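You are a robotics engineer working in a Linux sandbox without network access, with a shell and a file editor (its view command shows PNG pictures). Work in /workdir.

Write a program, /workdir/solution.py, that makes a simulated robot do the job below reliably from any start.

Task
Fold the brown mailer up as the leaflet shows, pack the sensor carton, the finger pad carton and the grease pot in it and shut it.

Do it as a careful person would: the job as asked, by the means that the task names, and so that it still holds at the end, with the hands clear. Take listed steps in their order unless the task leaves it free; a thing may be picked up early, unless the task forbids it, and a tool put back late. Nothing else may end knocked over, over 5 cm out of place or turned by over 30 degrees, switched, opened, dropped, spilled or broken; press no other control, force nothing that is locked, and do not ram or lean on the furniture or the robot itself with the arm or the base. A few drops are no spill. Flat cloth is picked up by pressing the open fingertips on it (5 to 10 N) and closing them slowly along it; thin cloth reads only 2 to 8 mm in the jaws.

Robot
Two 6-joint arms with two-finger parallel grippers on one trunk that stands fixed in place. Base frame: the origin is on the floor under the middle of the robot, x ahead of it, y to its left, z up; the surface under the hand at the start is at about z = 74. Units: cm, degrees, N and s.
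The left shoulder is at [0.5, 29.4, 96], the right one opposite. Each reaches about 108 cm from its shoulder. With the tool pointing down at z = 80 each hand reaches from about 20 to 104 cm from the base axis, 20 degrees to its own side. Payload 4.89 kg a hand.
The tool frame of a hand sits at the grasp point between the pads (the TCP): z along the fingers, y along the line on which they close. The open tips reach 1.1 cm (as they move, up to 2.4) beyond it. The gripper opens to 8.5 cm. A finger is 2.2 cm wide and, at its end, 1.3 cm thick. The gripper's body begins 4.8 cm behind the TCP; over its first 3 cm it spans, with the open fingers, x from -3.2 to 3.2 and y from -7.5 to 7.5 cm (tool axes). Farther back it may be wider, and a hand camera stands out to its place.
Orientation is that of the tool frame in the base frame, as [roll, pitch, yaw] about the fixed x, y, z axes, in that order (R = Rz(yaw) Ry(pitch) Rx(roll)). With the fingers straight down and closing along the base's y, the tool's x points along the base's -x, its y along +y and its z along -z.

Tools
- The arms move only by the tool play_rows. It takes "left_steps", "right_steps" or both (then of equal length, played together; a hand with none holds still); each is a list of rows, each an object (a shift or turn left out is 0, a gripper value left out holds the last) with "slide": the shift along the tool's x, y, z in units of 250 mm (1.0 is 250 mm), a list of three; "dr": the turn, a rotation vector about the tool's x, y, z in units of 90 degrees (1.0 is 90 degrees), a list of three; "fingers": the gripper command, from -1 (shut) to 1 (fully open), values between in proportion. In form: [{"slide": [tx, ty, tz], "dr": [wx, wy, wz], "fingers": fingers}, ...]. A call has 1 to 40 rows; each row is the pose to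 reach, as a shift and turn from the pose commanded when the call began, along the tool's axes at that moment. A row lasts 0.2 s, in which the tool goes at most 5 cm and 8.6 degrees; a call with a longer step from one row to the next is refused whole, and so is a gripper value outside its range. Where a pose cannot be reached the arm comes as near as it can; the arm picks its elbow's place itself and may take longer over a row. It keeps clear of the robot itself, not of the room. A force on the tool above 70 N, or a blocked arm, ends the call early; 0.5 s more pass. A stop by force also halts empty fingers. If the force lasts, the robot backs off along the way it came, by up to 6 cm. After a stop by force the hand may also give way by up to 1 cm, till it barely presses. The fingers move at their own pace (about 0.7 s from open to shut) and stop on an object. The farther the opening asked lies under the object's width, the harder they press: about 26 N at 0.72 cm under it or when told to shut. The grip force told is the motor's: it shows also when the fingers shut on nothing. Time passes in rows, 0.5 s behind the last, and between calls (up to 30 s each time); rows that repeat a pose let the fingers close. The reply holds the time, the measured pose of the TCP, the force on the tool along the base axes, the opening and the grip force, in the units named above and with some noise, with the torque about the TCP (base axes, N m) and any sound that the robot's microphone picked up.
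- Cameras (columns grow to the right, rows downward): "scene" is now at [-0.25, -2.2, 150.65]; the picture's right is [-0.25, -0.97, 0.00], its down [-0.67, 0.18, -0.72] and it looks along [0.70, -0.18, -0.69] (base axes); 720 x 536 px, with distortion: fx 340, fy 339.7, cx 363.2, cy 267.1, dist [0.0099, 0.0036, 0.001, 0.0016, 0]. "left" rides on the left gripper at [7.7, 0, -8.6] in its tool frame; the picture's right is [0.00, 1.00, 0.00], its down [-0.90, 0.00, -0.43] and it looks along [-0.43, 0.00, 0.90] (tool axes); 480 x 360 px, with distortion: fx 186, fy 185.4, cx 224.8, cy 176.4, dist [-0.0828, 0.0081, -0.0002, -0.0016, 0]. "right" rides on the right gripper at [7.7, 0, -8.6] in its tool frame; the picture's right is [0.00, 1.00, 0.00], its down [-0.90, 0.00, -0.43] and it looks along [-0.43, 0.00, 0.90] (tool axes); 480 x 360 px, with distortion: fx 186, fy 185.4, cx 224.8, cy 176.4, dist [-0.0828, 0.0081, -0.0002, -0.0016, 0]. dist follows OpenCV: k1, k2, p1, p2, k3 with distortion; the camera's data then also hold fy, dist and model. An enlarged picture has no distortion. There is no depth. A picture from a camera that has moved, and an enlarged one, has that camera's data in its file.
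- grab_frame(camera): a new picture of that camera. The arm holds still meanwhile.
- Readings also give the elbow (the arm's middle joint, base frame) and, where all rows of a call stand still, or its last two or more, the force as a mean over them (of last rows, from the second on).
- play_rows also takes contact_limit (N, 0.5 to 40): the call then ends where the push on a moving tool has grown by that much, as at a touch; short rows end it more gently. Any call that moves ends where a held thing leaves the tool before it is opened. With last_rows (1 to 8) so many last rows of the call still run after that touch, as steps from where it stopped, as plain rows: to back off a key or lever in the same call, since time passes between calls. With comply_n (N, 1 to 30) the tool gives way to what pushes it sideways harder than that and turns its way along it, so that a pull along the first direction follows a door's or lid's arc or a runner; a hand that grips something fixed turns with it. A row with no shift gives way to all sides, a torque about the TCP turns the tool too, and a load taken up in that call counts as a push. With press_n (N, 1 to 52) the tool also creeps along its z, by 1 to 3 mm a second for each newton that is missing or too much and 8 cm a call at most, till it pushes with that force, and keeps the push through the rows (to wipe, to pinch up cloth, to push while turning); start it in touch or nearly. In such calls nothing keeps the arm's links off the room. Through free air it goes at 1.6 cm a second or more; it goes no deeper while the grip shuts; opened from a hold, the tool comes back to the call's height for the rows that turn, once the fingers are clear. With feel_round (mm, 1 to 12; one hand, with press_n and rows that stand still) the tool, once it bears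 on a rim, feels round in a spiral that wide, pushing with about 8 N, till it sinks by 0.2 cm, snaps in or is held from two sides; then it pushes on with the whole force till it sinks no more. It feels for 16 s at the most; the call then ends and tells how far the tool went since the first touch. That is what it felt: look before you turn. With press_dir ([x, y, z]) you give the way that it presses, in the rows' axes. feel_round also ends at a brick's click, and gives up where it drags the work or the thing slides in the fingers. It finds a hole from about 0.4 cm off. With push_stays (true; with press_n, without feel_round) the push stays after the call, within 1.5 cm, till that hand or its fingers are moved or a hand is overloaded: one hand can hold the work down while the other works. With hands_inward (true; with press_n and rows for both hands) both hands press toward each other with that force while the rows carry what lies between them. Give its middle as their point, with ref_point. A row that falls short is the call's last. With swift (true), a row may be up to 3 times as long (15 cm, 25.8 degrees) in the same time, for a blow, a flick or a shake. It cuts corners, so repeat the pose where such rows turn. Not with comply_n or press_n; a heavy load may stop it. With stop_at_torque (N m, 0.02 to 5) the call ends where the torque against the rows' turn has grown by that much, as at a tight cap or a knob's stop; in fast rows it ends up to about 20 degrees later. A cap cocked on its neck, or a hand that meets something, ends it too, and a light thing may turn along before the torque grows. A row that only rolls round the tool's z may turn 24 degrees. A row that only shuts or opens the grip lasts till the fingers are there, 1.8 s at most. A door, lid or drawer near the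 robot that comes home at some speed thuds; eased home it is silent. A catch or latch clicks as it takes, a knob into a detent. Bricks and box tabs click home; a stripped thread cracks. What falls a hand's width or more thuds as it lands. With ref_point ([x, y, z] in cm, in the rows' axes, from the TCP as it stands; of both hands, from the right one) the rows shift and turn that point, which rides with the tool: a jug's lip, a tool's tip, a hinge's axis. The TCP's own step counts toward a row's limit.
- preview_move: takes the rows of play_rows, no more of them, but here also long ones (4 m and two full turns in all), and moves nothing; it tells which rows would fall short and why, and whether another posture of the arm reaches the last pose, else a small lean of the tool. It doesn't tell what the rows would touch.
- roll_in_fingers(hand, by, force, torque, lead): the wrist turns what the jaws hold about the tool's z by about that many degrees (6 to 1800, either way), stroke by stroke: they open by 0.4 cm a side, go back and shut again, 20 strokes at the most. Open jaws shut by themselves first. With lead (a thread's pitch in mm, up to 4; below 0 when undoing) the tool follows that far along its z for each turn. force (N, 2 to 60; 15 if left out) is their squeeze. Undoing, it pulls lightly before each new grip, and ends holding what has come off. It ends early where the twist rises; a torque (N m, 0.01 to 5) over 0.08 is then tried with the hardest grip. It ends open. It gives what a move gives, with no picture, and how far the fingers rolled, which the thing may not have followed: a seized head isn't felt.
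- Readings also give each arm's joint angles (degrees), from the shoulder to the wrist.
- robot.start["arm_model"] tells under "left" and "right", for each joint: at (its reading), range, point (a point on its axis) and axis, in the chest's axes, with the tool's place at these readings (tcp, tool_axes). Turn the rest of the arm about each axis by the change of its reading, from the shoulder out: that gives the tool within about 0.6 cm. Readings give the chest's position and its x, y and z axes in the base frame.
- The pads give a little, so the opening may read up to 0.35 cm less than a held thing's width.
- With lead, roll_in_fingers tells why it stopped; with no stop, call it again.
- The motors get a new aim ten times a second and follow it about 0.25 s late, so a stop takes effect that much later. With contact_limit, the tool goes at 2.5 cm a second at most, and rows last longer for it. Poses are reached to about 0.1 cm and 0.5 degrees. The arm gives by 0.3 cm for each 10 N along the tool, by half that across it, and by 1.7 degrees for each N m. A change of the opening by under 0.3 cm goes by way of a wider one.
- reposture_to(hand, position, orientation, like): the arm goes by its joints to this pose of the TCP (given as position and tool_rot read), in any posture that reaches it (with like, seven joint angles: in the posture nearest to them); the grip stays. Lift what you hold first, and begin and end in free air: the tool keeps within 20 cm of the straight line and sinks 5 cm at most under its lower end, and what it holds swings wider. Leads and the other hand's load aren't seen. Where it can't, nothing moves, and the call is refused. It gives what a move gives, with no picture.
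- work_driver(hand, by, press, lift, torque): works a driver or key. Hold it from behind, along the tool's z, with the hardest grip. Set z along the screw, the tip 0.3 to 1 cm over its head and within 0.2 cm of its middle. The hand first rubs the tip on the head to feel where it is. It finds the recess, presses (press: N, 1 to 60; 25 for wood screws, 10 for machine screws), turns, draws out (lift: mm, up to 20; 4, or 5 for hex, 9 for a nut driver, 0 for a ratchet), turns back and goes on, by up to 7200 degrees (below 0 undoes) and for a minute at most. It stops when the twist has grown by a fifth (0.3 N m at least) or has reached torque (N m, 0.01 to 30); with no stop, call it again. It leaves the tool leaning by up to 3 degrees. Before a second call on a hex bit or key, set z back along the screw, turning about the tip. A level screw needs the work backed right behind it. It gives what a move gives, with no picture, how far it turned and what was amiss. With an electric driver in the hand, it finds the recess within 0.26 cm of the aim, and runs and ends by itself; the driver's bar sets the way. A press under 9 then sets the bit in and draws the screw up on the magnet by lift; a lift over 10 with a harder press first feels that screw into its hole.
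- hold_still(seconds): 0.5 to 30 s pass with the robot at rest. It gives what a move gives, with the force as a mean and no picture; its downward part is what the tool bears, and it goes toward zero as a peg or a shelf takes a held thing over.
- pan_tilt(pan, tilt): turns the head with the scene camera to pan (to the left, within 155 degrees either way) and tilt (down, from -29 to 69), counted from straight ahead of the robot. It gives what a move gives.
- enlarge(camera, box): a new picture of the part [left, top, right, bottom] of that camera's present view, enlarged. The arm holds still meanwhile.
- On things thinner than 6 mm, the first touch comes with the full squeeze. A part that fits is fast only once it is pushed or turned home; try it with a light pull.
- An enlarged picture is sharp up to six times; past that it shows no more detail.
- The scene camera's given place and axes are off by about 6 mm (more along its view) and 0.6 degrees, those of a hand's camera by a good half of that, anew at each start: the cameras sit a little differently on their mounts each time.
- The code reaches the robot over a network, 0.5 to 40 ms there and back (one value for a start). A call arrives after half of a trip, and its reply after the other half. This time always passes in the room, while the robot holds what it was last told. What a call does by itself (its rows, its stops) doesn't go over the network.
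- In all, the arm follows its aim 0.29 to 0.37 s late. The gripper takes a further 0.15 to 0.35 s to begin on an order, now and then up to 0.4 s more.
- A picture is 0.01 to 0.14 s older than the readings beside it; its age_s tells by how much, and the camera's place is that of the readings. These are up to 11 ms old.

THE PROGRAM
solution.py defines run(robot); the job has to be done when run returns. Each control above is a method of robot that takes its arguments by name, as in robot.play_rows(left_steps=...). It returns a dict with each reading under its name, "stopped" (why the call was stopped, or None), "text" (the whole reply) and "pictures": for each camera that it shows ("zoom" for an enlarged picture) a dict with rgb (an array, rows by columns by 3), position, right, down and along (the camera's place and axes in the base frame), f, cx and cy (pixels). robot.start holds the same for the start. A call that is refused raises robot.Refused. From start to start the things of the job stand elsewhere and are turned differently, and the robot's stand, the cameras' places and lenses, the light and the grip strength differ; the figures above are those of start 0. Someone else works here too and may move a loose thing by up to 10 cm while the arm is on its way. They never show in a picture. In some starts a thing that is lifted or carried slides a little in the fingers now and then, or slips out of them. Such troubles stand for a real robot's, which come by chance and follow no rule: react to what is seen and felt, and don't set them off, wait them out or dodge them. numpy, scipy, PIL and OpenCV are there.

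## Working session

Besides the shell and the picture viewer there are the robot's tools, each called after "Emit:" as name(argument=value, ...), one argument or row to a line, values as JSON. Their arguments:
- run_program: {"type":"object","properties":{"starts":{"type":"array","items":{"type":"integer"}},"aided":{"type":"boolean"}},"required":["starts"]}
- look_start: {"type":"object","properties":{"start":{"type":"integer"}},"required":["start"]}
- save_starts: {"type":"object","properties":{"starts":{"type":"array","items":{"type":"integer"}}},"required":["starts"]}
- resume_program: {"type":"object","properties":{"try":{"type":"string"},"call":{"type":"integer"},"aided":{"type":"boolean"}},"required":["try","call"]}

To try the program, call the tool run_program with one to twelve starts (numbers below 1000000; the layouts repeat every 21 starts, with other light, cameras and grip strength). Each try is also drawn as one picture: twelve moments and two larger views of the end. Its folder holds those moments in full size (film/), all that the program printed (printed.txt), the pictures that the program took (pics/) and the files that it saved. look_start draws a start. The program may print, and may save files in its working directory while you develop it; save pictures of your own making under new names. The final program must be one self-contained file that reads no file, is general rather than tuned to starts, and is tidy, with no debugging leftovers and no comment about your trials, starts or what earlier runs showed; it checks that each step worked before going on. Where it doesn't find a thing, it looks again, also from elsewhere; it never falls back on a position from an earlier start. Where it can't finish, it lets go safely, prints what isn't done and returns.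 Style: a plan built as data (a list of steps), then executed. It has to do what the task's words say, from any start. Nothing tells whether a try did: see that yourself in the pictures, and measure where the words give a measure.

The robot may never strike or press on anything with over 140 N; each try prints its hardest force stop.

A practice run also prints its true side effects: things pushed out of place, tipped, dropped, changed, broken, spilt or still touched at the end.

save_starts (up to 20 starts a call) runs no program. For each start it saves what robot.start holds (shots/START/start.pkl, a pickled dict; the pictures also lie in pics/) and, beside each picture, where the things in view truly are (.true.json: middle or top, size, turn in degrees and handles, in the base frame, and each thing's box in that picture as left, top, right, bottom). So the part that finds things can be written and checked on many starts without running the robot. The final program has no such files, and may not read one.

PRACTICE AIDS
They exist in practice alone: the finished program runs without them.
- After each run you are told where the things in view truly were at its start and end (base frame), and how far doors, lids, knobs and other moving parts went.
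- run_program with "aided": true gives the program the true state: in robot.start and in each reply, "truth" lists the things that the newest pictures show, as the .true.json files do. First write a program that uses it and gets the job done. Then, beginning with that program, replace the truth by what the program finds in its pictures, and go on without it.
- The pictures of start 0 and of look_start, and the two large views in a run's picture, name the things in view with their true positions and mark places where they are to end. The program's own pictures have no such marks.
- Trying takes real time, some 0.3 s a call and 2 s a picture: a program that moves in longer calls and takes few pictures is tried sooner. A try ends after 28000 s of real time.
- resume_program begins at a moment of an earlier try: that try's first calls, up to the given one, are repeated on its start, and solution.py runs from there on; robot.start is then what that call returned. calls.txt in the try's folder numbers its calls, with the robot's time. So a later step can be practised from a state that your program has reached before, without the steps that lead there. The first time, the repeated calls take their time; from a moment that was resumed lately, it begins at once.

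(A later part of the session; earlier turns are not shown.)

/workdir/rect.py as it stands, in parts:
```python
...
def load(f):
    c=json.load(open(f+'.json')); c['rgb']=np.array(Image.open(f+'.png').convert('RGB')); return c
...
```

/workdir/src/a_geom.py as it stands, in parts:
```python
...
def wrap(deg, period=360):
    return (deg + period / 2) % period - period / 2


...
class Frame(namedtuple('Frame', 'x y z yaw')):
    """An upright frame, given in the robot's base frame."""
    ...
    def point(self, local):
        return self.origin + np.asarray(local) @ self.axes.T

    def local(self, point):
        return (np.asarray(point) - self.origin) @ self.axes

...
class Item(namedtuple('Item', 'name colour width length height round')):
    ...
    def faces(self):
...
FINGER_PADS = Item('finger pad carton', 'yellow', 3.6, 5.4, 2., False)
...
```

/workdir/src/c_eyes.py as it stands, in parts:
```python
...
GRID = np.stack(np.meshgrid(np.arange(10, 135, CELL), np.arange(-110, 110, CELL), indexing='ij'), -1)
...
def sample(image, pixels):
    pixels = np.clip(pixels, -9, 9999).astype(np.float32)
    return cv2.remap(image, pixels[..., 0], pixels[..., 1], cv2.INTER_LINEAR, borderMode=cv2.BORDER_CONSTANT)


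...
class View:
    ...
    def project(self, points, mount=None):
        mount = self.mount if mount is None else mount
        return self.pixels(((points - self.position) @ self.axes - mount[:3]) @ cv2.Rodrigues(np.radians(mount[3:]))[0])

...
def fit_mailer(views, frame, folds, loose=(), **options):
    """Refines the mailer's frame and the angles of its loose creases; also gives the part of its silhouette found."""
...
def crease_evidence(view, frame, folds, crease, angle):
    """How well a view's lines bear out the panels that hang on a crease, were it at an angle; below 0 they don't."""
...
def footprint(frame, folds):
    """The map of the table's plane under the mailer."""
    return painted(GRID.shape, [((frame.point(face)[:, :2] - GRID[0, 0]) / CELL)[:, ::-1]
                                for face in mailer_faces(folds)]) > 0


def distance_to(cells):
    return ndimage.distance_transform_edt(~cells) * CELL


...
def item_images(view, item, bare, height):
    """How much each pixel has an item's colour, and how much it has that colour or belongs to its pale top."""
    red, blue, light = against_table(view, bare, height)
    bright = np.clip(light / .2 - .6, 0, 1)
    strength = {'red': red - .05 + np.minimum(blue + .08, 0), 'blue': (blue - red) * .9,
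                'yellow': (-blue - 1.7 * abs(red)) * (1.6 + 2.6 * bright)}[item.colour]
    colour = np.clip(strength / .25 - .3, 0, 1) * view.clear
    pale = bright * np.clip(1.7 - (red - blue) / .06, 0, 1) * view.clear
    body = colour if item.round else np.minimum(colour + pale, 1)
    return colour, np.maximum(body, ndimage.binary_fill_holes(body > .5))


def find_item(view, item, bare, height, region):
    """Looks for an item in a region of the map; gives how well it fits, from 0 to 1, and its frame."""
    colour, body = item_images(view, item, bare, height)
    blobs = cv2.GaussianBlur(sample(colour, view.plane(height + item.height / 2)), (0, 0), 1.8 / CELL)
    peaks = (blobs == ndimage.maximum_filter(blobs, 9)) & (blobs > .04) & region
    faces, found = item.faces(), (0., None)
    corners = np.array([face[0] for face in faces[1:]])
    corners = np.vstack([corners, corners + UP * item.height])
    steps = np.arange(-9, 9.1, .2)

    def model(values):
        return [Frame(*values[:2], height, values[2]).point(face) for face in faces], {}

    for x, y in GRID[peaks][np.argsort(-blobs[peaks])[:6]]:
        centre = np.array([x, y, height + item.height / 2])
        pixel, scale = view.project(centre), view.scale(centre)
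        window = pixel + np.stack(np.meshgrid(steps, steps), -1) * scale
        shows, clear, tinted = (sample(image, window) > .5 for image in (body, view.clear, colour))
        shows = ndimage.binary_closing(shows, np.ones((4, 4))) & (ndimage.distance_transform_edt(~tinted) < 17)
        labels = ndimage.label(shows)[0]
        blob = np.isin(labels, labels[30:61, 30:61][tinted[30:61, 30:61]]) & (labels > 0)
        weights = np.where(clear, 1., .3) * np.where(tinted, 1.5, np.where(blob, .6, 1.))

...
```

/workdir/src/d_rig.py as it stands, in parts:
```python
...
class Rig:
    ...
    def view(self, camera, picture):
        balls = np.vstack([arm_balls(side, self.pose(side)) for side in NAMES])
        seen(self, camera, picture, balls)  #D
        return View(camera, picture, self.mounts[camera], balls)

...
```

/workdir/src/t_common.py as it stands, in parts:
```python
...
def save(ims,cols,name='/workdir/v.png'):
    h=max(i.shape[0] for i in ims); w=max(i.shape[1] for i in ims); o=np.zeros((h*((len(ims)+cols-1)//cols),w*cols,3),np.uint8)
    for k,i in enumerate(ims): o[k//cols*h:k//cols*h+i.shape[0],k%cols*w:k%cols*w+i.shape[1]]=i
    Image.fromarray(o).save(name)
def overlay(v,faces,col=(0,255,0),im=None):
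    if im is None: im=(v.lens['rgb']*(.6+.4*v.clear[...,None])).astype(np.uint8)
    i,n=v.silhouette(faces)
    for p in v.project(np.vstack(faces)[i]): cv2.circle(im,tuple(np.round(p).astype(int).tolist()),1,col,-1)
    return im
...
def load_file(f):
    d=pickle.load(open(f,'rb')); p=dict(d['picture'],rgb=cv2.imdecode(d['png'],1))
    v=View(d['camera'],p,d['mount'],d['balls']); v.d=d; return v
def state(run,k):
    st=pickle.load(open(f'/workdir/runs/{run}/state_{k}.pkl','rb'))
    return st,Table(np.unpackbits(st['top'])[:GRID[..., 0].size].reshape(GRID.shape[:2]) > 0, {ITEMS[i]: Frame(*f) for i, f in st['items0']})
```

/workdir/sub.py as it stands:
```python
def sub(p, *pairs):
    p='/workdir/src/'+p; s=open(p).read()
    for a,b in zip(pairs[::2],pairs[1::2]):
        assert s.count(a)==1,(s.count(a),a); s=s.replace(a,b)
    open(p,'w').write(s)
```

```bash
cd /workdir && cat > src/t17.py <<'EOF'
import collections
part=int(sys.argv[1]); res=collections.defaultdict(list)
for run in (sorted(glob.glob('/workdir/runs/046*'))+sorted(glob.glob('/workdir/runs/044*')))[part::2]:
    r=run.split('/')[-1]; st,tb=state(r,1); last=None
    for f in sorted(glob.glob(run+'/view_*.pkl')):
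        d=pickle.load(open(f,'rb')); t=d['truth'].get('finger pad carton')
        if not t or not d['frame']: continue
        pos=np.array(d['picture']['position']); c=np.array(t['centre'])
        sc=d['camera']=='scene'
        if sc and not d['step'].startswith(('find','bring')) or not sc and (np.linalg.norm(pos-c)>32 or not any(w in d['step'] for w in ('finger','bring','slide','packed'))): continue
        if last is not None and np.linalg.norm(pos-last)<2 and not sc: continue
        last=pos
        v=load_file(f); F=Frame(*d['frame']); bare = tb.bare & (tb.room > 2) & (distance_to(footprint(F, d['folds'])) > 2)
        if sample(v.clear,v.project(np.array([[c+(a,b,0) for a in (-3,3) for b in (-3,3)]]))).min()<.5: continue
        near=np.linalg.norm(GRID-c[:2],axis=2)
        fit,fr=find_item(v,FINGER_PADS,bare,74.,near<12); other=find_item(v,FINGER_PADS,bare,74.,(near>8)&(tb.inside>-3))[0]
        res['scene' if sc else 'in' if math.dist(c[:2],F[:2])<8 else 'hand'].append((fit,math.dist(c[:2],fr[:2]) if fr else 9,abs(wrap(fr.yaw-t['yaw'],180)) if fr else 9,other))
pickle.dump(dict(res),open(f'/tmp/res{part}.pkl','wb'))
EOF
cat > /tmp/show.py <<'EOF'
import pickle,numpy as np
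a,b=[pickle.load(open(f'/tmp/res{i}.pkl','rb')) for i in (0,1)]
for k in a:
    v=np.array(a[k]+b[k]); print(k,len(v),'low fits',np.sort(v[:,0])[:7].round(2),'err',np.sort(v[:,1])[-4:].round(1),'yaw',np.sort(v[:,2])[-4:].round(),'false',np.sort(v[:,3])[-4:].round(2))
EOF
(./ot t17.py 0 & ./ot t17.py 1; wait); python3 /tmp/show.py
python3 - <<'EOF'
from sub import sub
sub('c_eyes.py',
'''    """How much each pixel has an item's colour, and how much it has that colour or belongs to its pale top."""
''',
'''    """How much each pixel has an item's colour, and guesses at its whole body, whose top may be pale with glare."""
''',
'''    body = colour if item.round else np.minimum(colour + pale, 1)
    return colour, np.maximum(body, ndimage.binary_fill_holes(body > .5))
''',
'''    bodies = [colour if item.round else np.minimum(colour + pale, 1)]
    if item.colour == 'yellow':
        beige = np.clip((red - blue) / .05 - .9, 0, 1) * np.clip((-blue - 1.4 * abs(red)) / .02, 0, 1) * view.clear
        bodies.append(np.minimum(bodies[0] + beige, 1))
    return colour, [np.maximum(body, ndimage.binary_fill_holes(body > .5)) for body in bodies]
''',
'''    colour, body = item_images(view, item, bare, height)
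''', '''    colour, bodies = item_images(view, item, bare, height)
''',
'''    for x, y in GRID[peaks][np.argsort(-blobs[peaks])[:6]]:
''', '''    for (x, y), body in itertools.product(GRID[peaks][np.argsort(-blobs[peaks])[:6]], bodies):
''')
EOF
(./ot t17.py 0 & ./ot t17.py 1; wait); python3 /tmp/show.py
```

```text
scene 69 low fits [0.72 0.72 0.72 0.72 0.72 0.72 0.72] err [2.9 3.  3.8 4. ] yaw [ 6.  6.  8. 15.] false [0. 0. 0. 0.]
hand 81 low fits [0.21 0.21 0.21 0.21 0.22 0.22 0.22] err [0.6 0.6 0.6 0.8] yaw [1. 2. 2. 3.] false [0. 0. 0. 0.]
in 28 low fits [0.74 0.8  0.8  0.85 0.86 0.86 0.87] err [0.3 0.3 0.4 0.4] yaw [1. 1. 1. 3.] false [0.35 0.38 0.51 0.85]
scene 69 low fits [0.77 0.89 0.9  0.9  0.91 0.92 0.92] err [2.9 3.1 3.8 4. ] yaw [5. 6. 6. 8.] false [0. 0. 0. 0.]
hand 81 low fits [0.69 0.7  0.71 0.71 0.71 0.71 0.71] err [0.6 0.6 0.8 0.8] yaw [1. 2. 2. 2.] false [0. 0. 0. 0.]
in 28 low fits [0.74 0.8  0.8  0.85 0.86 0.86 0.87] err [0.3 0.3 0.4 0.4] yaw [1. 1. 1. 3.] false [0.38 0.42 0.53 0.85]
```

```bash
cd /workdir && cat > src/t18.py <<'EOF'
ims=[]
for run in (sorted(glob.glob('/workdir/runs/046*'))+sorted(glob.glob('/workdir/runs/044*'))):
    r=run.split('/')[-1]; st,tb=state(r,1)
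    for f in sorted(glob.glob(run+'/view_*.pkl')):
        d=pickle.load(open(f,'rb')); t=d['truth'].get('finger pad carton')
        if not t or not d['frame'] or d['camera']=='scene' or not any(w in d['step'] for w in ('finger','packed')): continue
        F=Frame(*d['frame']); c=np.array(t['centre'])
        if math.dist(c[:2],F[:2])>8: continue
        v=load_file(f); bare = tb.bare & (tb.room > 2) & (distance_to(footprint(F, d['folds'])) > 2)
        fit,fr=find_item(v,FINGER_PADS,bare,74.,(np.linalg.norm(GRID-c[:2],axis=2)>7)&(np.linalg.norm(GRID-F[:2],axis=2)<22))
        if fit>.4 and len(ims)<8:
            print(r,f[-14:],round(fit,2),F.local(fr.origin).round(1),F.local(c).round(1)); col,b=item_images(v,FINGER_PADS,bare,74.)
            ims+=[overlay(v,[fr.point(x) for x in FINGER_PADS.faces()]),(np.dstack([col,b[1],b[0]])*255).astype(np.uint8)]; break
save([cv2.resize(i,(400,300)) for i in ims],4)
EOF
./ot t18.py
```

```text
046_start137 w_263_left.pkl 0.46 [22.2 -5.3  0. ] [-3.1  0.4  1.2]
044_start116 w_306_left.pkl 0.42 [22.7 -5.9  0. ] [-3.1  0.5  1.2]
```

View /workdir/v.png

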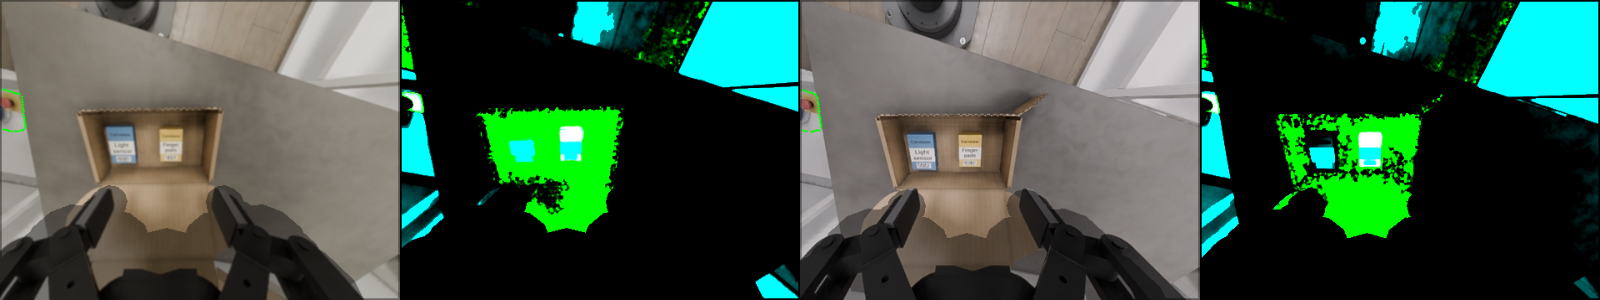

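```bash
cd /workdir && cat > src/t19.py <<'EOF'
for run in sorted(glob.glob('/workdir/runs/046*')):
    o=run[-3:]; n=0
    for f in sorted(glob.glob(run+'/view_*_scene.pkl')):
        d=pickle.load(open(f,'rb'))
        if not d['step'].startswith('lock') or n>2: continue
        n+=1; v=load_file(f); F=Frame(*d['frame'])
        for e in ('left','right') if 'right' in d['step'] else ('left',):
            s=[]
            for hyp in ((90,90,90),(51,48,64)):
                fo={**d['folds'],**{f'{e} {k}':a for k,a in zip(('outer wall','wall top','inner wall'),hyp)}}
                G,_,sup=fit_mailer([v],F,fo,reaches=(.6,.4,.3)); s.append(f"{sup:.2f}/{crease_evidence(v,G,fo,e+' outer wall',hyp[0]):.1f}")
            o+=f" | {e[0]}{d['truth'][e+' outer wall']['now']:.0f} "+' '.join(s)
    print(o)
EOF
./ot t19.py
```

```text
129 | l89 0.75/3.3 0.49/-0.5 | l89 0.78/3.3 0.58/-0.4 | r89 0.74/3.0 0.58/0.5
130 | l89 0.73/3.6 0.56/-1.0 | l89 0.78/3.6 0.63/-0.8 | r89 0.78/3.5 0.57/-0.3
131
132 | l89 0.78/3.4 0.54/-0.2 | l89 0.79/3.4 0.60/-0.4 | r90 0.80/3.3 0.58/-0.5
133 | l42 0.66/3.5 0.67/4.7 | l42 0.68/3.5 0.66/4.7 | l40 0.66/3.5 0.56/1.4
135 | l89 0.74/3.3 0.48/-0.1 | l89 0.79/3.4 0.57/0.1 | r89 0.75/3.3 0.59/-0.1
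136 | l89 0.71/3.4 0.47/-1.1 | l89 0.73/3.4 0.45/-1.0 | r89 0.71/3.3 0.51/0.6
137 | l89 0.70/3.9 0.45/-0.1 | l89 0.73/3.9 0.46/-0.0 | r89 0.71/3.8 0.53/-0.4
138 | l52 0.52/-1.3 0.74/4.6 | l52 0.52/-1.2 0.74/4.6 | l52 0.58/-1.3 0.78/4.6
139 | l89 0.71/3.4 0.51/-0.9 | l89 0.72/3.4 0.58/-1.0 | r89 0.73/3.3 0.54/-0.4
140 | l89 0.69/4.1 0.43/0.0 | l89 0.66/4.1 0.48/0.0 | r89 0.69/4.1 0.47/0.8
143 | l90 0.73/3.7 0.48/0.0 | l51 0.32/3.6 0.73/4.9 | r89 0.29/1.1 0.27/0.7 | l51 0.30/3.6 0.73/4.7 | r89 0.27/1.1 0.27/0.2
```

```bash
cd /workdir && cat > src/t20.py <<'EOF'
import collections
CH={'raise the front wall':['front wall'],'fold the right ears in':['right front ear','right back ear'],'fold the left ears in':['left front ear','left back ear'],
 "fold the lid's wings and tuck flap":['left lid wing','right lid wing','lid','tuck flap'],'shut the lid':['lid']}
A=np.arange(-50,121,5); res=collections.defaultdict(list); part=int(sys.argv[1]); t0=time.time()
for run in (sorted(glob.glob('/workdir/runs/046*'))+['/workdir/runs/044_start116'])[part::2]:
    last=None
    for f in sorted(glob.glob(run+'/view_*_scene.pkl')):
        d=pickle.load(open(f,'rb'))
        if d['step'] not in CH: continue
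        T={k:t['now'] for k,t in d['truth'].items() if 'now' in t}; key=(d['step'],[round(T.get(n,0)/10) for n in CH[d['step']]])
        if key==last: continue
        last=key; v=load_file(f); fo=dict(d['folds']); fo.update({n:T[n] for n in CH[d['step']] if n in T}); F=fit_mailer([v],Frame(*d['true']),fo)[0]
        for n in CH[d['step']]:
            if n not in T: continue
            e=np.array([crease_evidence(v,F,fo,n,a) for a in A]); s=np.array([fit_mailer([v],F,{**fo,n:a},reaches=(.4,))[2] for a in A]); far=abs(A-T[n])>22; nr=abs(A-T[n])<=18
            res[n+(' up' if T[n]>45 else ' flat')].append([m[nr].max()-m[far].max() for m in (e,e+10*s,e+20*s)])
pickle.dump(dict(res),open(f'/tmp/res{part}.pkl','wb'))
EOF
cat > /tmp/show2.py <<'EOF'
import pickle,numpy as np
a,b=[pickle.load(open(f'/tmp/res{i}.pkl','rb')) for i in (0,1)]
for k in sorted(set(a)|set(b)):
    v=np.array(a.get(k,[])+b.get(k,[])); print(k,len(v),*[np.sort(v[:,i])[:3].round(1) for i in range(3)])
EOF
time (./ot t20.py 0 & ./ot t20.py 1; wait); python3 /tmp/show2.py
```

```text
front wall flat 2 [0.9 1.9] [2.1 4.2] [2.8 6.4]
front wall up 12 [-0.4  1.   1. ] [-0.2  1.4  1.4] [-0.2  1.7  1.7]
left back ear up 12 [-0.4  0.9  0.9] [-0.2  0.9  1. ] [-0.   0.9  1. ]
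left front ear flat 1 [0.] [0.] [0.]
left front ear up 11 [0.9 0.9 1. ] [0.9 1.  1. ] [0.9 1.  1. ]
left lid wing flat 10 [-0.3 -0.2  0.4] [-0.2 -0.1  0.7] [-0.3 -0.   0.6]
left lid wing up 9 [-0.   0.1  0.2] [0.4 0.5 0.7] [0.4 0.8 1.1]
lid flat 20 [-2.5 -2.  -2. ] [-0.8 -0.2 -0.1] [-1.1  1.1  1.3]
lid up 8 [0.3 0.4 0.5] [0.7 0.7 0.8] [0.7 0.8 0.9]
right back ear up 14 [0.9 1.  1.1] [1.1 1.2 1.3] [1.3 1.4 1.5]
right front ear flat 3 [0.2 0.3 0.8] [0.2 0.5 0.8] [0.2 0.8 0.8]
right front ear up 11 [0.3 0.5 0.6] [0.5 0.5 0.6] [0.5 0.6 0.6]
right lid wing flat 10 [-0.5 -0.2 -0.2] [-0.5 -0.5 -0.5] [-1.2 -1.1 -1. ]
right lid wing up 9 [-0.   0.1  0.3] [0.3 0.3 0.5] [0.3 0.4 0.5]
tuck flap flat 10 [-1.3 -0.9 -0.8] [-1.8 -1.7 -1.5] [-2.7 -2.7 -2.4]
tuck flap up 9 [-0.1 -0.1 -0. ] [-1.5 -0.1 -0.1] [-2.9 -0.2 -0.1]
real	2m29.269s
user	4m28.320s
sys	0m0.770s
```

```bash
cd /workdir; ls; ls src; wc -l src/*.py; cat build; cat src/g_run.py
```

```text
__pycache__
bev.py
build
dev
dt
exp
geo0.py
lg
m0.png
m1.png
mk
mont.py
ot
pics
rect.py
rect_raw.png
runs
sec
shots
show_true.py
solution.py
src
src_042
start0
sub.py
v.png
v2.png
a_geom.py
b_poses.py
c_eyes.py
d_rig.py
e1.py
e2.py
e_plans.py
f_job.py
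g_run.py
t1.py
t10.py
t11.py
t12.py
t13.py
t14.py
t15.py
t16.py
t17.py
t18.py
t19.py
t2.py
t20.py
t3.py
t4.py
t5.py
t6.py
t7.py
t8.py
t9.py
t_common.py
x_debug.py
   265 src/a_geom.py
   122 src/b_poses.py
   309 src/c_eyes.py
   203 src/d_rig.py
    16 src/e1.py
     8 src/e2.py
   156 src/e_plans.py
   748 src/f_job.py
    59 src/g_run.py
    11 src/t1.py
    11 src/t10.py
     6 src/t11.py
     9 src/t12.py
    15 src/t13.py
    13 src/t14.py
    13 src/t15.py
    20 src/t16.py
    18 src/t17.py
    14 src/t18.py
    13 src/t19.py
    16 src/t2.py
    17 src/t20.py
     9 src/t3.py
    17 src/t4.py
     7 src/t5.py
    15 src/t6.py
    43 src/t7.py
    10 src/t8.py
    68 src/t9.py
    31 src/t_common.py
    87 src/x_debug.py
  2349 total
#!/usr/bin/env python3
"""build [final] [until=N] [resume=RUN:STEP]"""
import sys,glob,re,py_compile,pickle
a=dict((x.split('=')+[''])[:2] for x in sys.argv[1:])
t=''.join(open(f).read() for f in sorted(glob.glob('/workdir/src/[a-g]_*.py')))
if 'final' in a:
    t=''.join(l for l in t.splitlines(True) if not l.rstrip().endswith('#D'))
    t=re.sub(r'\n{4,}','\n\n\n',t)
else:
    st=None
    if 'resume' in a:
        run,k,*n=a['resume'].split(':'); d=glob.glob(f"/workdir/runs/{run}*")[0]; st=pickle.dumps(dict(pickle.load(open(f'{d}/state_{k}.pkl','rb')),index=int((n or [k])[0]))); print('try',d.split('/')[-1],'call',pickle.loads(st)['ncall'])
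    t+=open('/workdir/src/x_debug.py').read()+f"RESUME = {st!r}\nUNTIL = {a.get('until',99)}\n"
open('/workdir/solution.py','w').write(t); py_compile.compile('/workdir/solution.py',doraise=True); print(len(t.splitlines()),'lines')


# ---------------------------------------------------------------------------------------------------------- the plan

Step = namedtuple('Step', 'name action arguments creases', defaults=[(), {}])
PLAN = [
    Step('find the mailer and the items', Job.survey),
    Step('slide the blank to where both hands reach it', Job.arrange),
    Step('bring the far items near', Job.bring_near),
    Step('check the cameras against the blank', Job.calibrate),
    Step('raise the back wall', Job.raise_back_wall, (), {'back wall': 88, 'lid': -38}),
    Step('raise the front wall', Job.raise_front_wall, (), {'front wall': 90}),
    Step('fold the right ears in', Job.fold_ears, (RIGHT,), {'right front ear': 90, 'right back ear': 90}),
    Step('fold the left ears in', Job.fold_ears, (LEFT,), {'left front ear': 90, 'left back ear': 90}),
    Step('raise and crease the left side wall', Job.crease_side_wall, (LEFT,)),
    Step('lock the left side wall', Job.lock_side_wall, (LEFT,), {'left outer wall': 90}),
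    Step('raise and crease the right side wall', Job.crease_side_wall, (RIGHT,)),
    Step('lock the right side wall', Job.lock_side_wall, (RIGHT,), {'right outer wall': 90}),
    Step('pack the sensor carton at the right end', Job.pack, (SENSOR, 2.5, RIGHT)),
    Step('pack the finger pad carton at the left end', Job.pack, (FINGER_PADS, -2.7, LEFT)),
    Step('pack the grease pot between them', Job.pack, (POT, -.2)),
    Step('see that all is packed', Job.check_packing),
    Step("fold the lid's wings and tuck flap", Job.fold_lid_flaps, (),
         {'lid': -22, 'tuck flap': 64, 'left lid wing': 88, 'right lid wing': 88}),
    Step('shut the lid', Job.shut_lid, (), {'lid': 90}),
]


def perform(job, step):
    """Does a step and checks its creases, with a fresh look and another go after trouble; gives whether it worked."""
    for job.attempt in range(TRIES):
        try:
            if job.attempt:
                job.recover(step.creases)
            step.action(job, *step.arguments)
            if step.creases:
                job.expect(step.creases)
            return True
        except Trouble as trouble:
            failed(job, trouble)  #D
            print(f'Trying to {step.name}: {trouble}.')
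    return False


def run(robot):
    robot.start.setdefault('pictures', {})  #D
    job = Job(robot)
    for index, step in enumerate(PLAN):
        if skip(job, index, step): continue  #D
        if not perform(job, step):
            print('Not done:', '; '.join(each.name for each in PLAN[index:]))
            break
    else:
        print('The mailer is folded, packed and shut.')
    try:
        job.withdraw()
    except Trouble as trouble:
        print(f'The hands could not go all the way back: {trouble}.')
    ended(job)  #D
```

```bash
cd /workdir; cat src/a_geom.py src/b_poses.py
```

```text
"""Folds the brown mailer, packs the two cartons and the grease pot in it and shuts it.

Lengths are in cm, angles in degrees and forces in N. The mailer's frame has its origin on the table under the middle
of the mailer's floor, u along the long walls and v toward the lid. A side is 1 (right) or -1 (left); it names a hand
and, once the mailer faces the robot, the end of the mailer that this hand works on.
"""
import itertools
import math
import re
from collections import namedtuple

import cv2
import numpy as np
from scipy import ndimage
from scipy.spatial import KDTree
from scipy.spatial.transform import Rotation


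class Trouble(Exception):
    """A move or a step did not do what it should."""


# ---------------------------------------------------------------------------------------------------------- geometry

UP = np.array([0., 0., 1.])
FRONT = (0, -1)
RIGHT, LEFT = 1, -1
NAMES = {RIGHT: 'right', LEFT: 'left'}
TABLE_HEIGHT = 74.


def sin(deg):
    return np.sin(np.radians(deg))


def cos(deg):
    return np.cos(np.radians(deg))


def heading(vector):
    return math.degrees(math.atan2(vector[1], vector[0]))


def wrap(deg, period=360):
    return (deg + period / 2) % period - period / 2


def unit(vector):
    return np.asarray(vector, float) / np.linalg.norm(vector)


def turn(axis, deg):
    """The rotation matrix about an axis."""
    return cv2.Rodrigues(unit(axis) * math.radians(deg))[0]


def rotation_between(a, b):
    """The rotation vector, along the axes a, that turns them into the axes b."""
    return Rotation.from_matrix(a.T @ b).as_rotvec(degrees=True)


class Frame(namedtuple('Frame', 'x y z yaw')):
    """An upright frame, given in the robot's base frame."""

    @property
    def origin(self):
        return np.array(self[:3])

    @property
    def axes(self):
        return turn(UP, self.yaw)

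    def point(self, local):
        return self.origin + np.asarray(local) @ self.axes.T

    def local(self, point):
        return (np.asarray(point) - self.origin) @ self.axes

    def place(self, pose):
        return Pose(self.point(pose.p), self.axes @ pose.R, pose.opening)


def tip_length(opening):
    """How far the finger ends reach beyond the grasp point."""
    return math.sqrt(5.715 ** 2 - (opening / 2 - .6) ** 2) - 3.283


class Pose(namedtuple('Pose', 'p R opening')):
    """A hand's grasp point, its tool axes and the opening of its fingers."""

    @property
    def tip(self):
        return self.p + self.R[:, 2] * tip_length(self.opening)

    def shifted(self, shift):
        return self._replace(p=self.p + shift)

    def raised(self, height):
        return self.shifted(UP * max(0., height - self.tip[2]))

    def backed(self, distance):
        return self.shifted(-self.R[:, 2] * distance)

    def toward(self, other, part):
        rotation = Rotation.from_rotvec(rotation_between(self.R, other.R) * part, degrees=True).as_matrix()
        return Pose(self.p + (other.p - self.p) * part, self.R @ rotation, other.opening)


def attitude(camera, lean=0., toward=None):
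    """Tool axes with the fingers down and the camera on a given side; the wrist then leans toward a direction."""
    x = unit([*camera[:2], 0])
    upright = np.column_stack([x, np.cross(x, UP), -UP])
    return turn(np.cross(UP, x if toward is None else [*toward[:2], 0]), lean) @ upright


def tip_at(point, R, opening=0., offset=(0, 0)):
    """The pose whose finger ends, or a spot beside their middle, are at a point."""
    return Pose(np.asarray(point, float) - R @ [*offset, tip_length(opening)], R, opening)


# ------------------------------------------------------------------------------------------------- the things' shapes

CARD = .15
Panel = namedtuple('Panel', 'parent crease axis outline')


def cut_blank():
    """The mailer's panels, each with a point and the axis of its crease and its outline on the flat blank."""
    def whole(half):
        return half + [(-u, v) for u, v in half[::-1]]

    ear = [(8.85, 5.3), (13.15, 5.3), (13.55, 5.75), (13.55, 8.5), (11.05, 10.), (8.85, 10.15)]
    wing = [(8.27, 10.6), (9.5, 11.), (10.5, 11.85), (11.9, 13.6), (12.7, 15.), (12.7, 18.45), (8.27, 20.)]
    panels = {
        'floor': Panel(None, None, None, whole([(9.08, -5.1), (9.08, 5.1)])),
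        'front wall': Panel('floor', (0, -5.1), (-1, 0),
                            whole([(8.85, -5.1), (8.85, -10.3), (1.1, -10.3), (.6, -9.4)])),
        'back wall': Panel('floor', (0, 5.1), (1, 0), whole([(8.85, 5.1), (8.85, 10.28)])),
        'lid': Panel('back wall', (0, 10.28), (1, 0), whole([(8.27, 10.28), (8.27, 20.25)])),
        'tuck flap': Panel('lid', (0, 20.25), (1, 0),
                           whole([(7.9, 20.25), (7.9, 22.9), (7.6, 24.), (6.8, 24.8), (5.7, 25.1)])),
    }
    for side, end in NAMES.items():
        for name, parent, outline in (
                ('front ear', 'front wall', [(u, -v) for u, v in ear]),
                ('back ear', 'back wall', ear),
                ('lid wing', 'lid', wing),
                ('outer wall', 'floor', [(9.08, -5.22), (14.28, -5.22), (14.28, 5.22), (9.08, 5.22)]),
                ('wall top', f'{end} outer wall', [(14.28, -4.95), (14.76, -4.95), (14.76, 4.95), (14.28, 4.95)]),
                ('inner wall', f'{end} wall top', [(14.76, -4.95), (19.85, -4.63), (19.85, 4.63), (14.76, 4.95)])):
            mirrored = [(side * u, v) for u, v in outline]
            panels[f'{end} {name}'] = Panel(parent, mirrored[0], (0, -side), mirrored)
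    return panels


def dotted(corners, spacing=.5):
    """Points all round a polygon."""
    corners = np.asarray(corners, float)
    return np.vstack([np.linspace(a, b, 1 + int(np.linalg.norm(b - a) / spacing), endpoint=False)
                      for a, b in zip(corners, np.roll(corners, -1, 0))])


PANELS = cut_blank()
OUTLINES = {name: dotted([(u, v, CARD / 2) for u, v in panel.outline]) for name, panel in PANELS.items()}
BLANK = np.vstack(list(OUTLINES.values()))[::4]


def mailer_faces(folds):
    """The outlines of the mailer's panels in its own frame, for the angles of its creases."""
    placed = {'floor': (np.eye(3), np.zeros(3))}
    for name, panel in PANELS.items():
        if panel.parent:
            R, shift = placed[panel.parent]
            crease, fold = np.array([*panel.crease, CARD / 2]), turn([*panel.axis, 0], folds.get(name, 0.))
            placed[name] = (R @ fold, R @ (crease - fold @ crease) + shift)
    return [OUTLINES[name] @ R.T + shift for name, (R, shift) in placed.items()]


class Item(namedtuple('Item', 'name colour width length height round')):
    """A thing to pack; its frame lies under its middle, with the first axis across its width."""

    def faces(self):
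        if self.round:
            plan = [(cos(a), sin(a)) for a in range(0, 360, 20)]
        else:
            plan = [(1, 1), (-1, 1), (-1, -1), (1, -1)]
        foot = np.array([(x * self.width / 2, y * self.length / 2, 0.) for x, y in plan])
        top = foot + UP * self.height
        walls = zip(foot, np.roll(foot, 1, 0), np.roll(top, 1, 0), top)
        return [dotted(face, .3) for face in (top, *walls)]


SENSOR = Item('sensor carton', 'blue', 4., 6., 2.2, False)
FINGER_PADS = Item('finger pad carton', 'yellow', 3.6, 5.4, 2., False)
POT = Item('grease pot', 'red', 4., 4., 2.4, True)
ITEMS = (SENSOR, FINGER_PADS, POT)


# ------------------------------------------------------------------------------------------------- the robot's shape

Posture = namedtuple('Posture', 'spare room roll links')


def arm_base(side):
    return np.array([6., -42. * side, 96.])


def home(side):
    """A pose out of the way, from which the hand's camera looks over the table."""
    return tip_at([48, -50 * side, TABLE_HEIGHT + 28], attitude((-1, 0), 15))


def posture(side, pose):
    """An arm at a pose: how much farther it could stretch and fold, its wrist's roll, and its links."""
    base, along = arm_base(side), pose.R[:, 2]
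    wrist = pose.p - 24.2 * along
    out = wrist - base
    pan = heading(out) - side * math.degrees(math.asin(min(1., 13.4 / math.hypot(*out[:2]))))
    ahead, left = np.array([cos(pan), sin(pan), 0.]), np.array([-sin(pan), cos(pan), 0.])
    outward, last = -side * left, unit(np.cross(along, left))
    bend = wrist - 10 * last
    forearm = bend + 12.7 * outward
    x, z = (forearm - base) @ ahead, forearm[2] - base[2]
    span = math.hypot(x, z)
    lift = math.atan2(z, x) + math.acos(np.clip((42.5 ** 2 + span ** 2 - 39.2 ** 2) / (85 * span), -1, 1))
    elbow = base + 42.5 * (ahead * math.cos(lift) + UP * math.sin(lift)) - .7 * outward
    roll = math.degrees(math.atan2(np.cross(last, pose.R[:, 0]) @ along, -last @ pose.R[:, 0]))
    links = [(base - 13.8 * outward, elbow - 13.1 * outward, 5.8), (elbow - 13.1 * outward, elbow, 5.8),
             (elbow, forearm, 4.4), (forearm + 2 * outward, bend, 4.4), (bend - 2.5 * last, wrist, 4.4),
             (wrist - 2.5 * along, pose.p - 11 * along, 4.3)]
    return Posture(81.7 - span, min(span - 16.5, math.hypot(*out[:2]) - 18), roll, links)


def hand_balls(pose):
    """Balls (x, y, z, radius) that fill a gripper and its camera."""
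    tip, half = tip_length(pose.opening), pose.opening / 2
    balls = [(0, 0, -8.5, 3.9), (0, 0, -5.5, 2.2), (7.7, 0, -9.3, 2.4), (5, 0, -11, 1.6), (-4.2, 0, -7.8, 2),
             (-4.2, 0, -10, 2)]
    for s in (1, -1):
        balls += [(7.7, s, -9.3, 2.2), (0, s * (half + .5), tip - 1, 1.2), (0, s * (half + .6), tip - 2.8, 1.3),
                  (0, s * (half + 1.6), tip - 5, 1.7), (0, s * 5.9, -3, 1.7), (0, s * 5.9, -5.3, 1.7),
                  (0, s * 5.6, -7.3, 1.7), (0, s * (half / 2 + 1), -4, 2)]
    balls = np.array(balls, float)
    return np.column_stack([pose.p + balls[:, :3] @ pose.R.T, balls[:, 3]])


def arm_balls(side, pose):
    """Balls that fill a whole arm."""
    chains = [np.linspace([*a, radius], [*b, radius], 2 + int(np.linalg.norm(b - a) / 3.5))
              for a, b, radius in posture(side, pose).links]
    return np.vstack([*chains, hand_balls(pose)])


def gap(balls, others):
    distances = np.linalg.norm(balls[:, None, :3] - others[None, :, :3], axis=2)
    return (distances - balls[:, None, 3] - others[None, :, 3]).min()


def reachable(side, poses, spare=1.):
    """Whether an arm can pass through the poses without its wrist meeting a stop."""
    postures = [posture(side, pose) for pose in poses]
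    rolls = np.array([each.roll for each in postures])
    return (min(min(each.spare, each.room) for each in postures) >= spare
            and abs(rolls).max() <= 175 - 3 * min(spare, 2) and (abs(np.diff(rolls)) < 120).all())


# --------------------------------------------------------------------------------- hand poses, in the mailer's frame

BACK_WALL_AT_REST = 88.


def spoke(out, deg):
    """The direction that is turned up by an angle from a level one."""
    return np.array([out[0] * cos(deg), out[1] * cos(deg), sin(deg)])


def pushing(point, normal, R):
    """Closed fingers that touch the plane through a point from the side of its normal."""
    slant, half = (unit(normal) @ R)[:2], np.array([1.1, 1.3])
    corner = -half * np.clip(slant * 4, -1, 1)
    return tip_at(point + unit(normal) * (half @ abs(slant) + corner @ slant), R, 0., corner)


def standing(u, v, R):
    """Closed fingers with their lowest corner on the card."""
    return tip_at([u, v, CARD + 1.1 * abs(R[2, 0]) + 1.3 * abs(R[2, 1])], R)


def aside(side):
    return tip_at([side * 19, -8, 14], attitude(FRONT))


def flap_holder(side, camera=1, lean=15., out=12.8):
    """Open fingertips on a side wall that still lies flat."""
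    return tip_at([side * out, 0, CARD + 1.1 * sin(lean)], attitude([side * camera, 0], lean), 7.)


def floor_holder(side):
    """Closed fingers on the floor, between the ears of their own end."""
    return standing(side * 4.7, -1.3, attitude(FRONT, 15))


def rim_holder(side):
    """Closed fingers on the front end of a finished side wall."""
    return tip_at([side * 8.7, -3.6, 5.45], attitude([side, 0], 14), 0., (-1.1, 0))


def ridge(u, wall, lid):
    """A point of the tuck flap's crease, for the angles of back wall and lid to the table."""
    return np.array([u, 5.1, CARD / 2]) + 5.18 * spoke((0, 1), wall) + 9.97 * spoke((0, 1), lid)


def over_ridge(side, u, wall, lid, deep, lean=0., opening=0.):
    """Fingers astride the tuck flap's crease, their ends deep beyond it (or short of it, below 0)."""
    R = attitude([side, 0], lean, (0, 1))
    return tip_at(ridge(side * u, wall, lid) + R[:, 2] * deep, R, opening)


def on_tuck(side, lid, tuck, opening=0.):
    return over_ridge(side, 3., BACK_WALL_AT_REST, lid, -1.8, 90. - lid - tuck, opening)


def on_lid(side, opening=0.):
    return tip_at(ridge(side * 3., BACK_WALL_AT_REST, 90) - UP, attitude([side, 0], 20), opening)


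def behind_ear(side, end, angle):
    """The finger behind an ear of the front (end -1) or back (end 1) wall, for the ear's angle."""
    along = np.array([side * cos(angle), -end * sin(angle), 0])
    normal = np.array([side * sin(angle), end * cos(angle), 0])
    if end < 0:
        swing = np.interp(angle, [-10, 20, 120], [-20, 10, 85])
        camera = [-side * cos(swing), -sin(swing)]
        R = attitude(camera, np.interp(angle, [50, 90, 130], [2, 12, 8]), normal)
    else:
        swing = np.interp(angle, [20, 120], [10, 85])
        camera = [side * cos(swing), -sin(swing)]
        R = attitude(camera, np.interp(angle, [0, 60, 120], [42, 30, 14]), np.add(camera, [side * .6, 0]))
    height = np.interp(angle, [50, 90, 130, 155], [3.1 if end < 0 else 2.3, 2.3, 2.3, 1.1])
    hinge = np.array([side * 8.85, end * 5.1, height])
    return pushing(hinge + along * np.interp(angle, [40, 90], [3.3, 2.6]) + normal * CARD / 2, normal, R)


def ear_sweep(side, end):
    """The finger's way round an ear's edge and on, till the ear is bent well past square."""
    sweep = [behind_ear(side, end, angle) for angle in [*range(10, 151, 10), 159]]
    if end < 0:
        return [behind_ear(side, end, angle) for angle in range(-60, 10, 10)] + sweep
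    return [sweep[0].shifted([side * du, dv, 0]) for du, dv in ((3.5, 5.7), (-1.1, 5.3), (-.2, 2.5))] + sweep


def outer_pad(side, point, lean, opening):
    """Fingers that lean outward, with the lower edge of the outer pad at a point."""
    return tip_at(point + spoke((-side, 0), lean) * opening / 2, attitude(FRONT, lean, [side, 0]), opening)


def astride_wall(side, height, lean, opening, out=0.):
    """Open fingers over a side wall, the outer one against it."""
    return outer_pad(side, np.array([side * (9.37 + out), 1., height]), lean, opening)


def round_wall(side, height, opening):
    """Upright fingers on both faces of a finished side wall."""
    return tip_at([side * 8.88, 1., height], attitude(FRONT), opening)


def behind_wing(side, angle):
    along, normal = np.array([side * cos(angle), -sin(angle), 0]), np.array([side * sin(angle), cos(angle), 0])
    hinge = ridge(side * 8.27, BACK_WALL_AT_REST, 90) * (1, 1, 0) + UP * 11.6
    return pushing(hinge + along * 3.4 + normal * CARD / 2, normal, attitude(FRONT, 60, [side, 0]))


def behind_lid(side, lid, down, lean, opening):
    """Open fingers, the far one with its end on the outside of the lid, some way down from the tuck flap."""
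    point = (ridge(side, BACK_WALL_AT_REST, lid) - down * spoke((0, 1), max(lid, 90 + lean))
             + CARD / 2 * spoke((0, 1), lid - 90))
    return tip_at(point - spoke((0, 1), lean) * opening / 2, attitude([side, 0], lean, FRONT), opening)


def across_corner(side, lid, tuck, down_lid, down_tuck):
    """One finger's end on the outside of the lid and the other's on the outside of the tuck flap."""
    corner = ridge(side, BACK_WALL_AT_REST, lid)
    far = corner - down_lid * spoke((0, 1), lid) + CARD / 2 * spoke((0, 1), lid - 90)
    near = corner + down_tuck * spoke((0, 1), lid + tuck) + CARD / 2 * spoke((0, 1), lid + tuck - 90)
    R = attitude([side, 0], heading((far - near)[1:]), FRONT)
    return tip_at((far + near) / 2, R, float(np.linalg.norm(far - near)))
```

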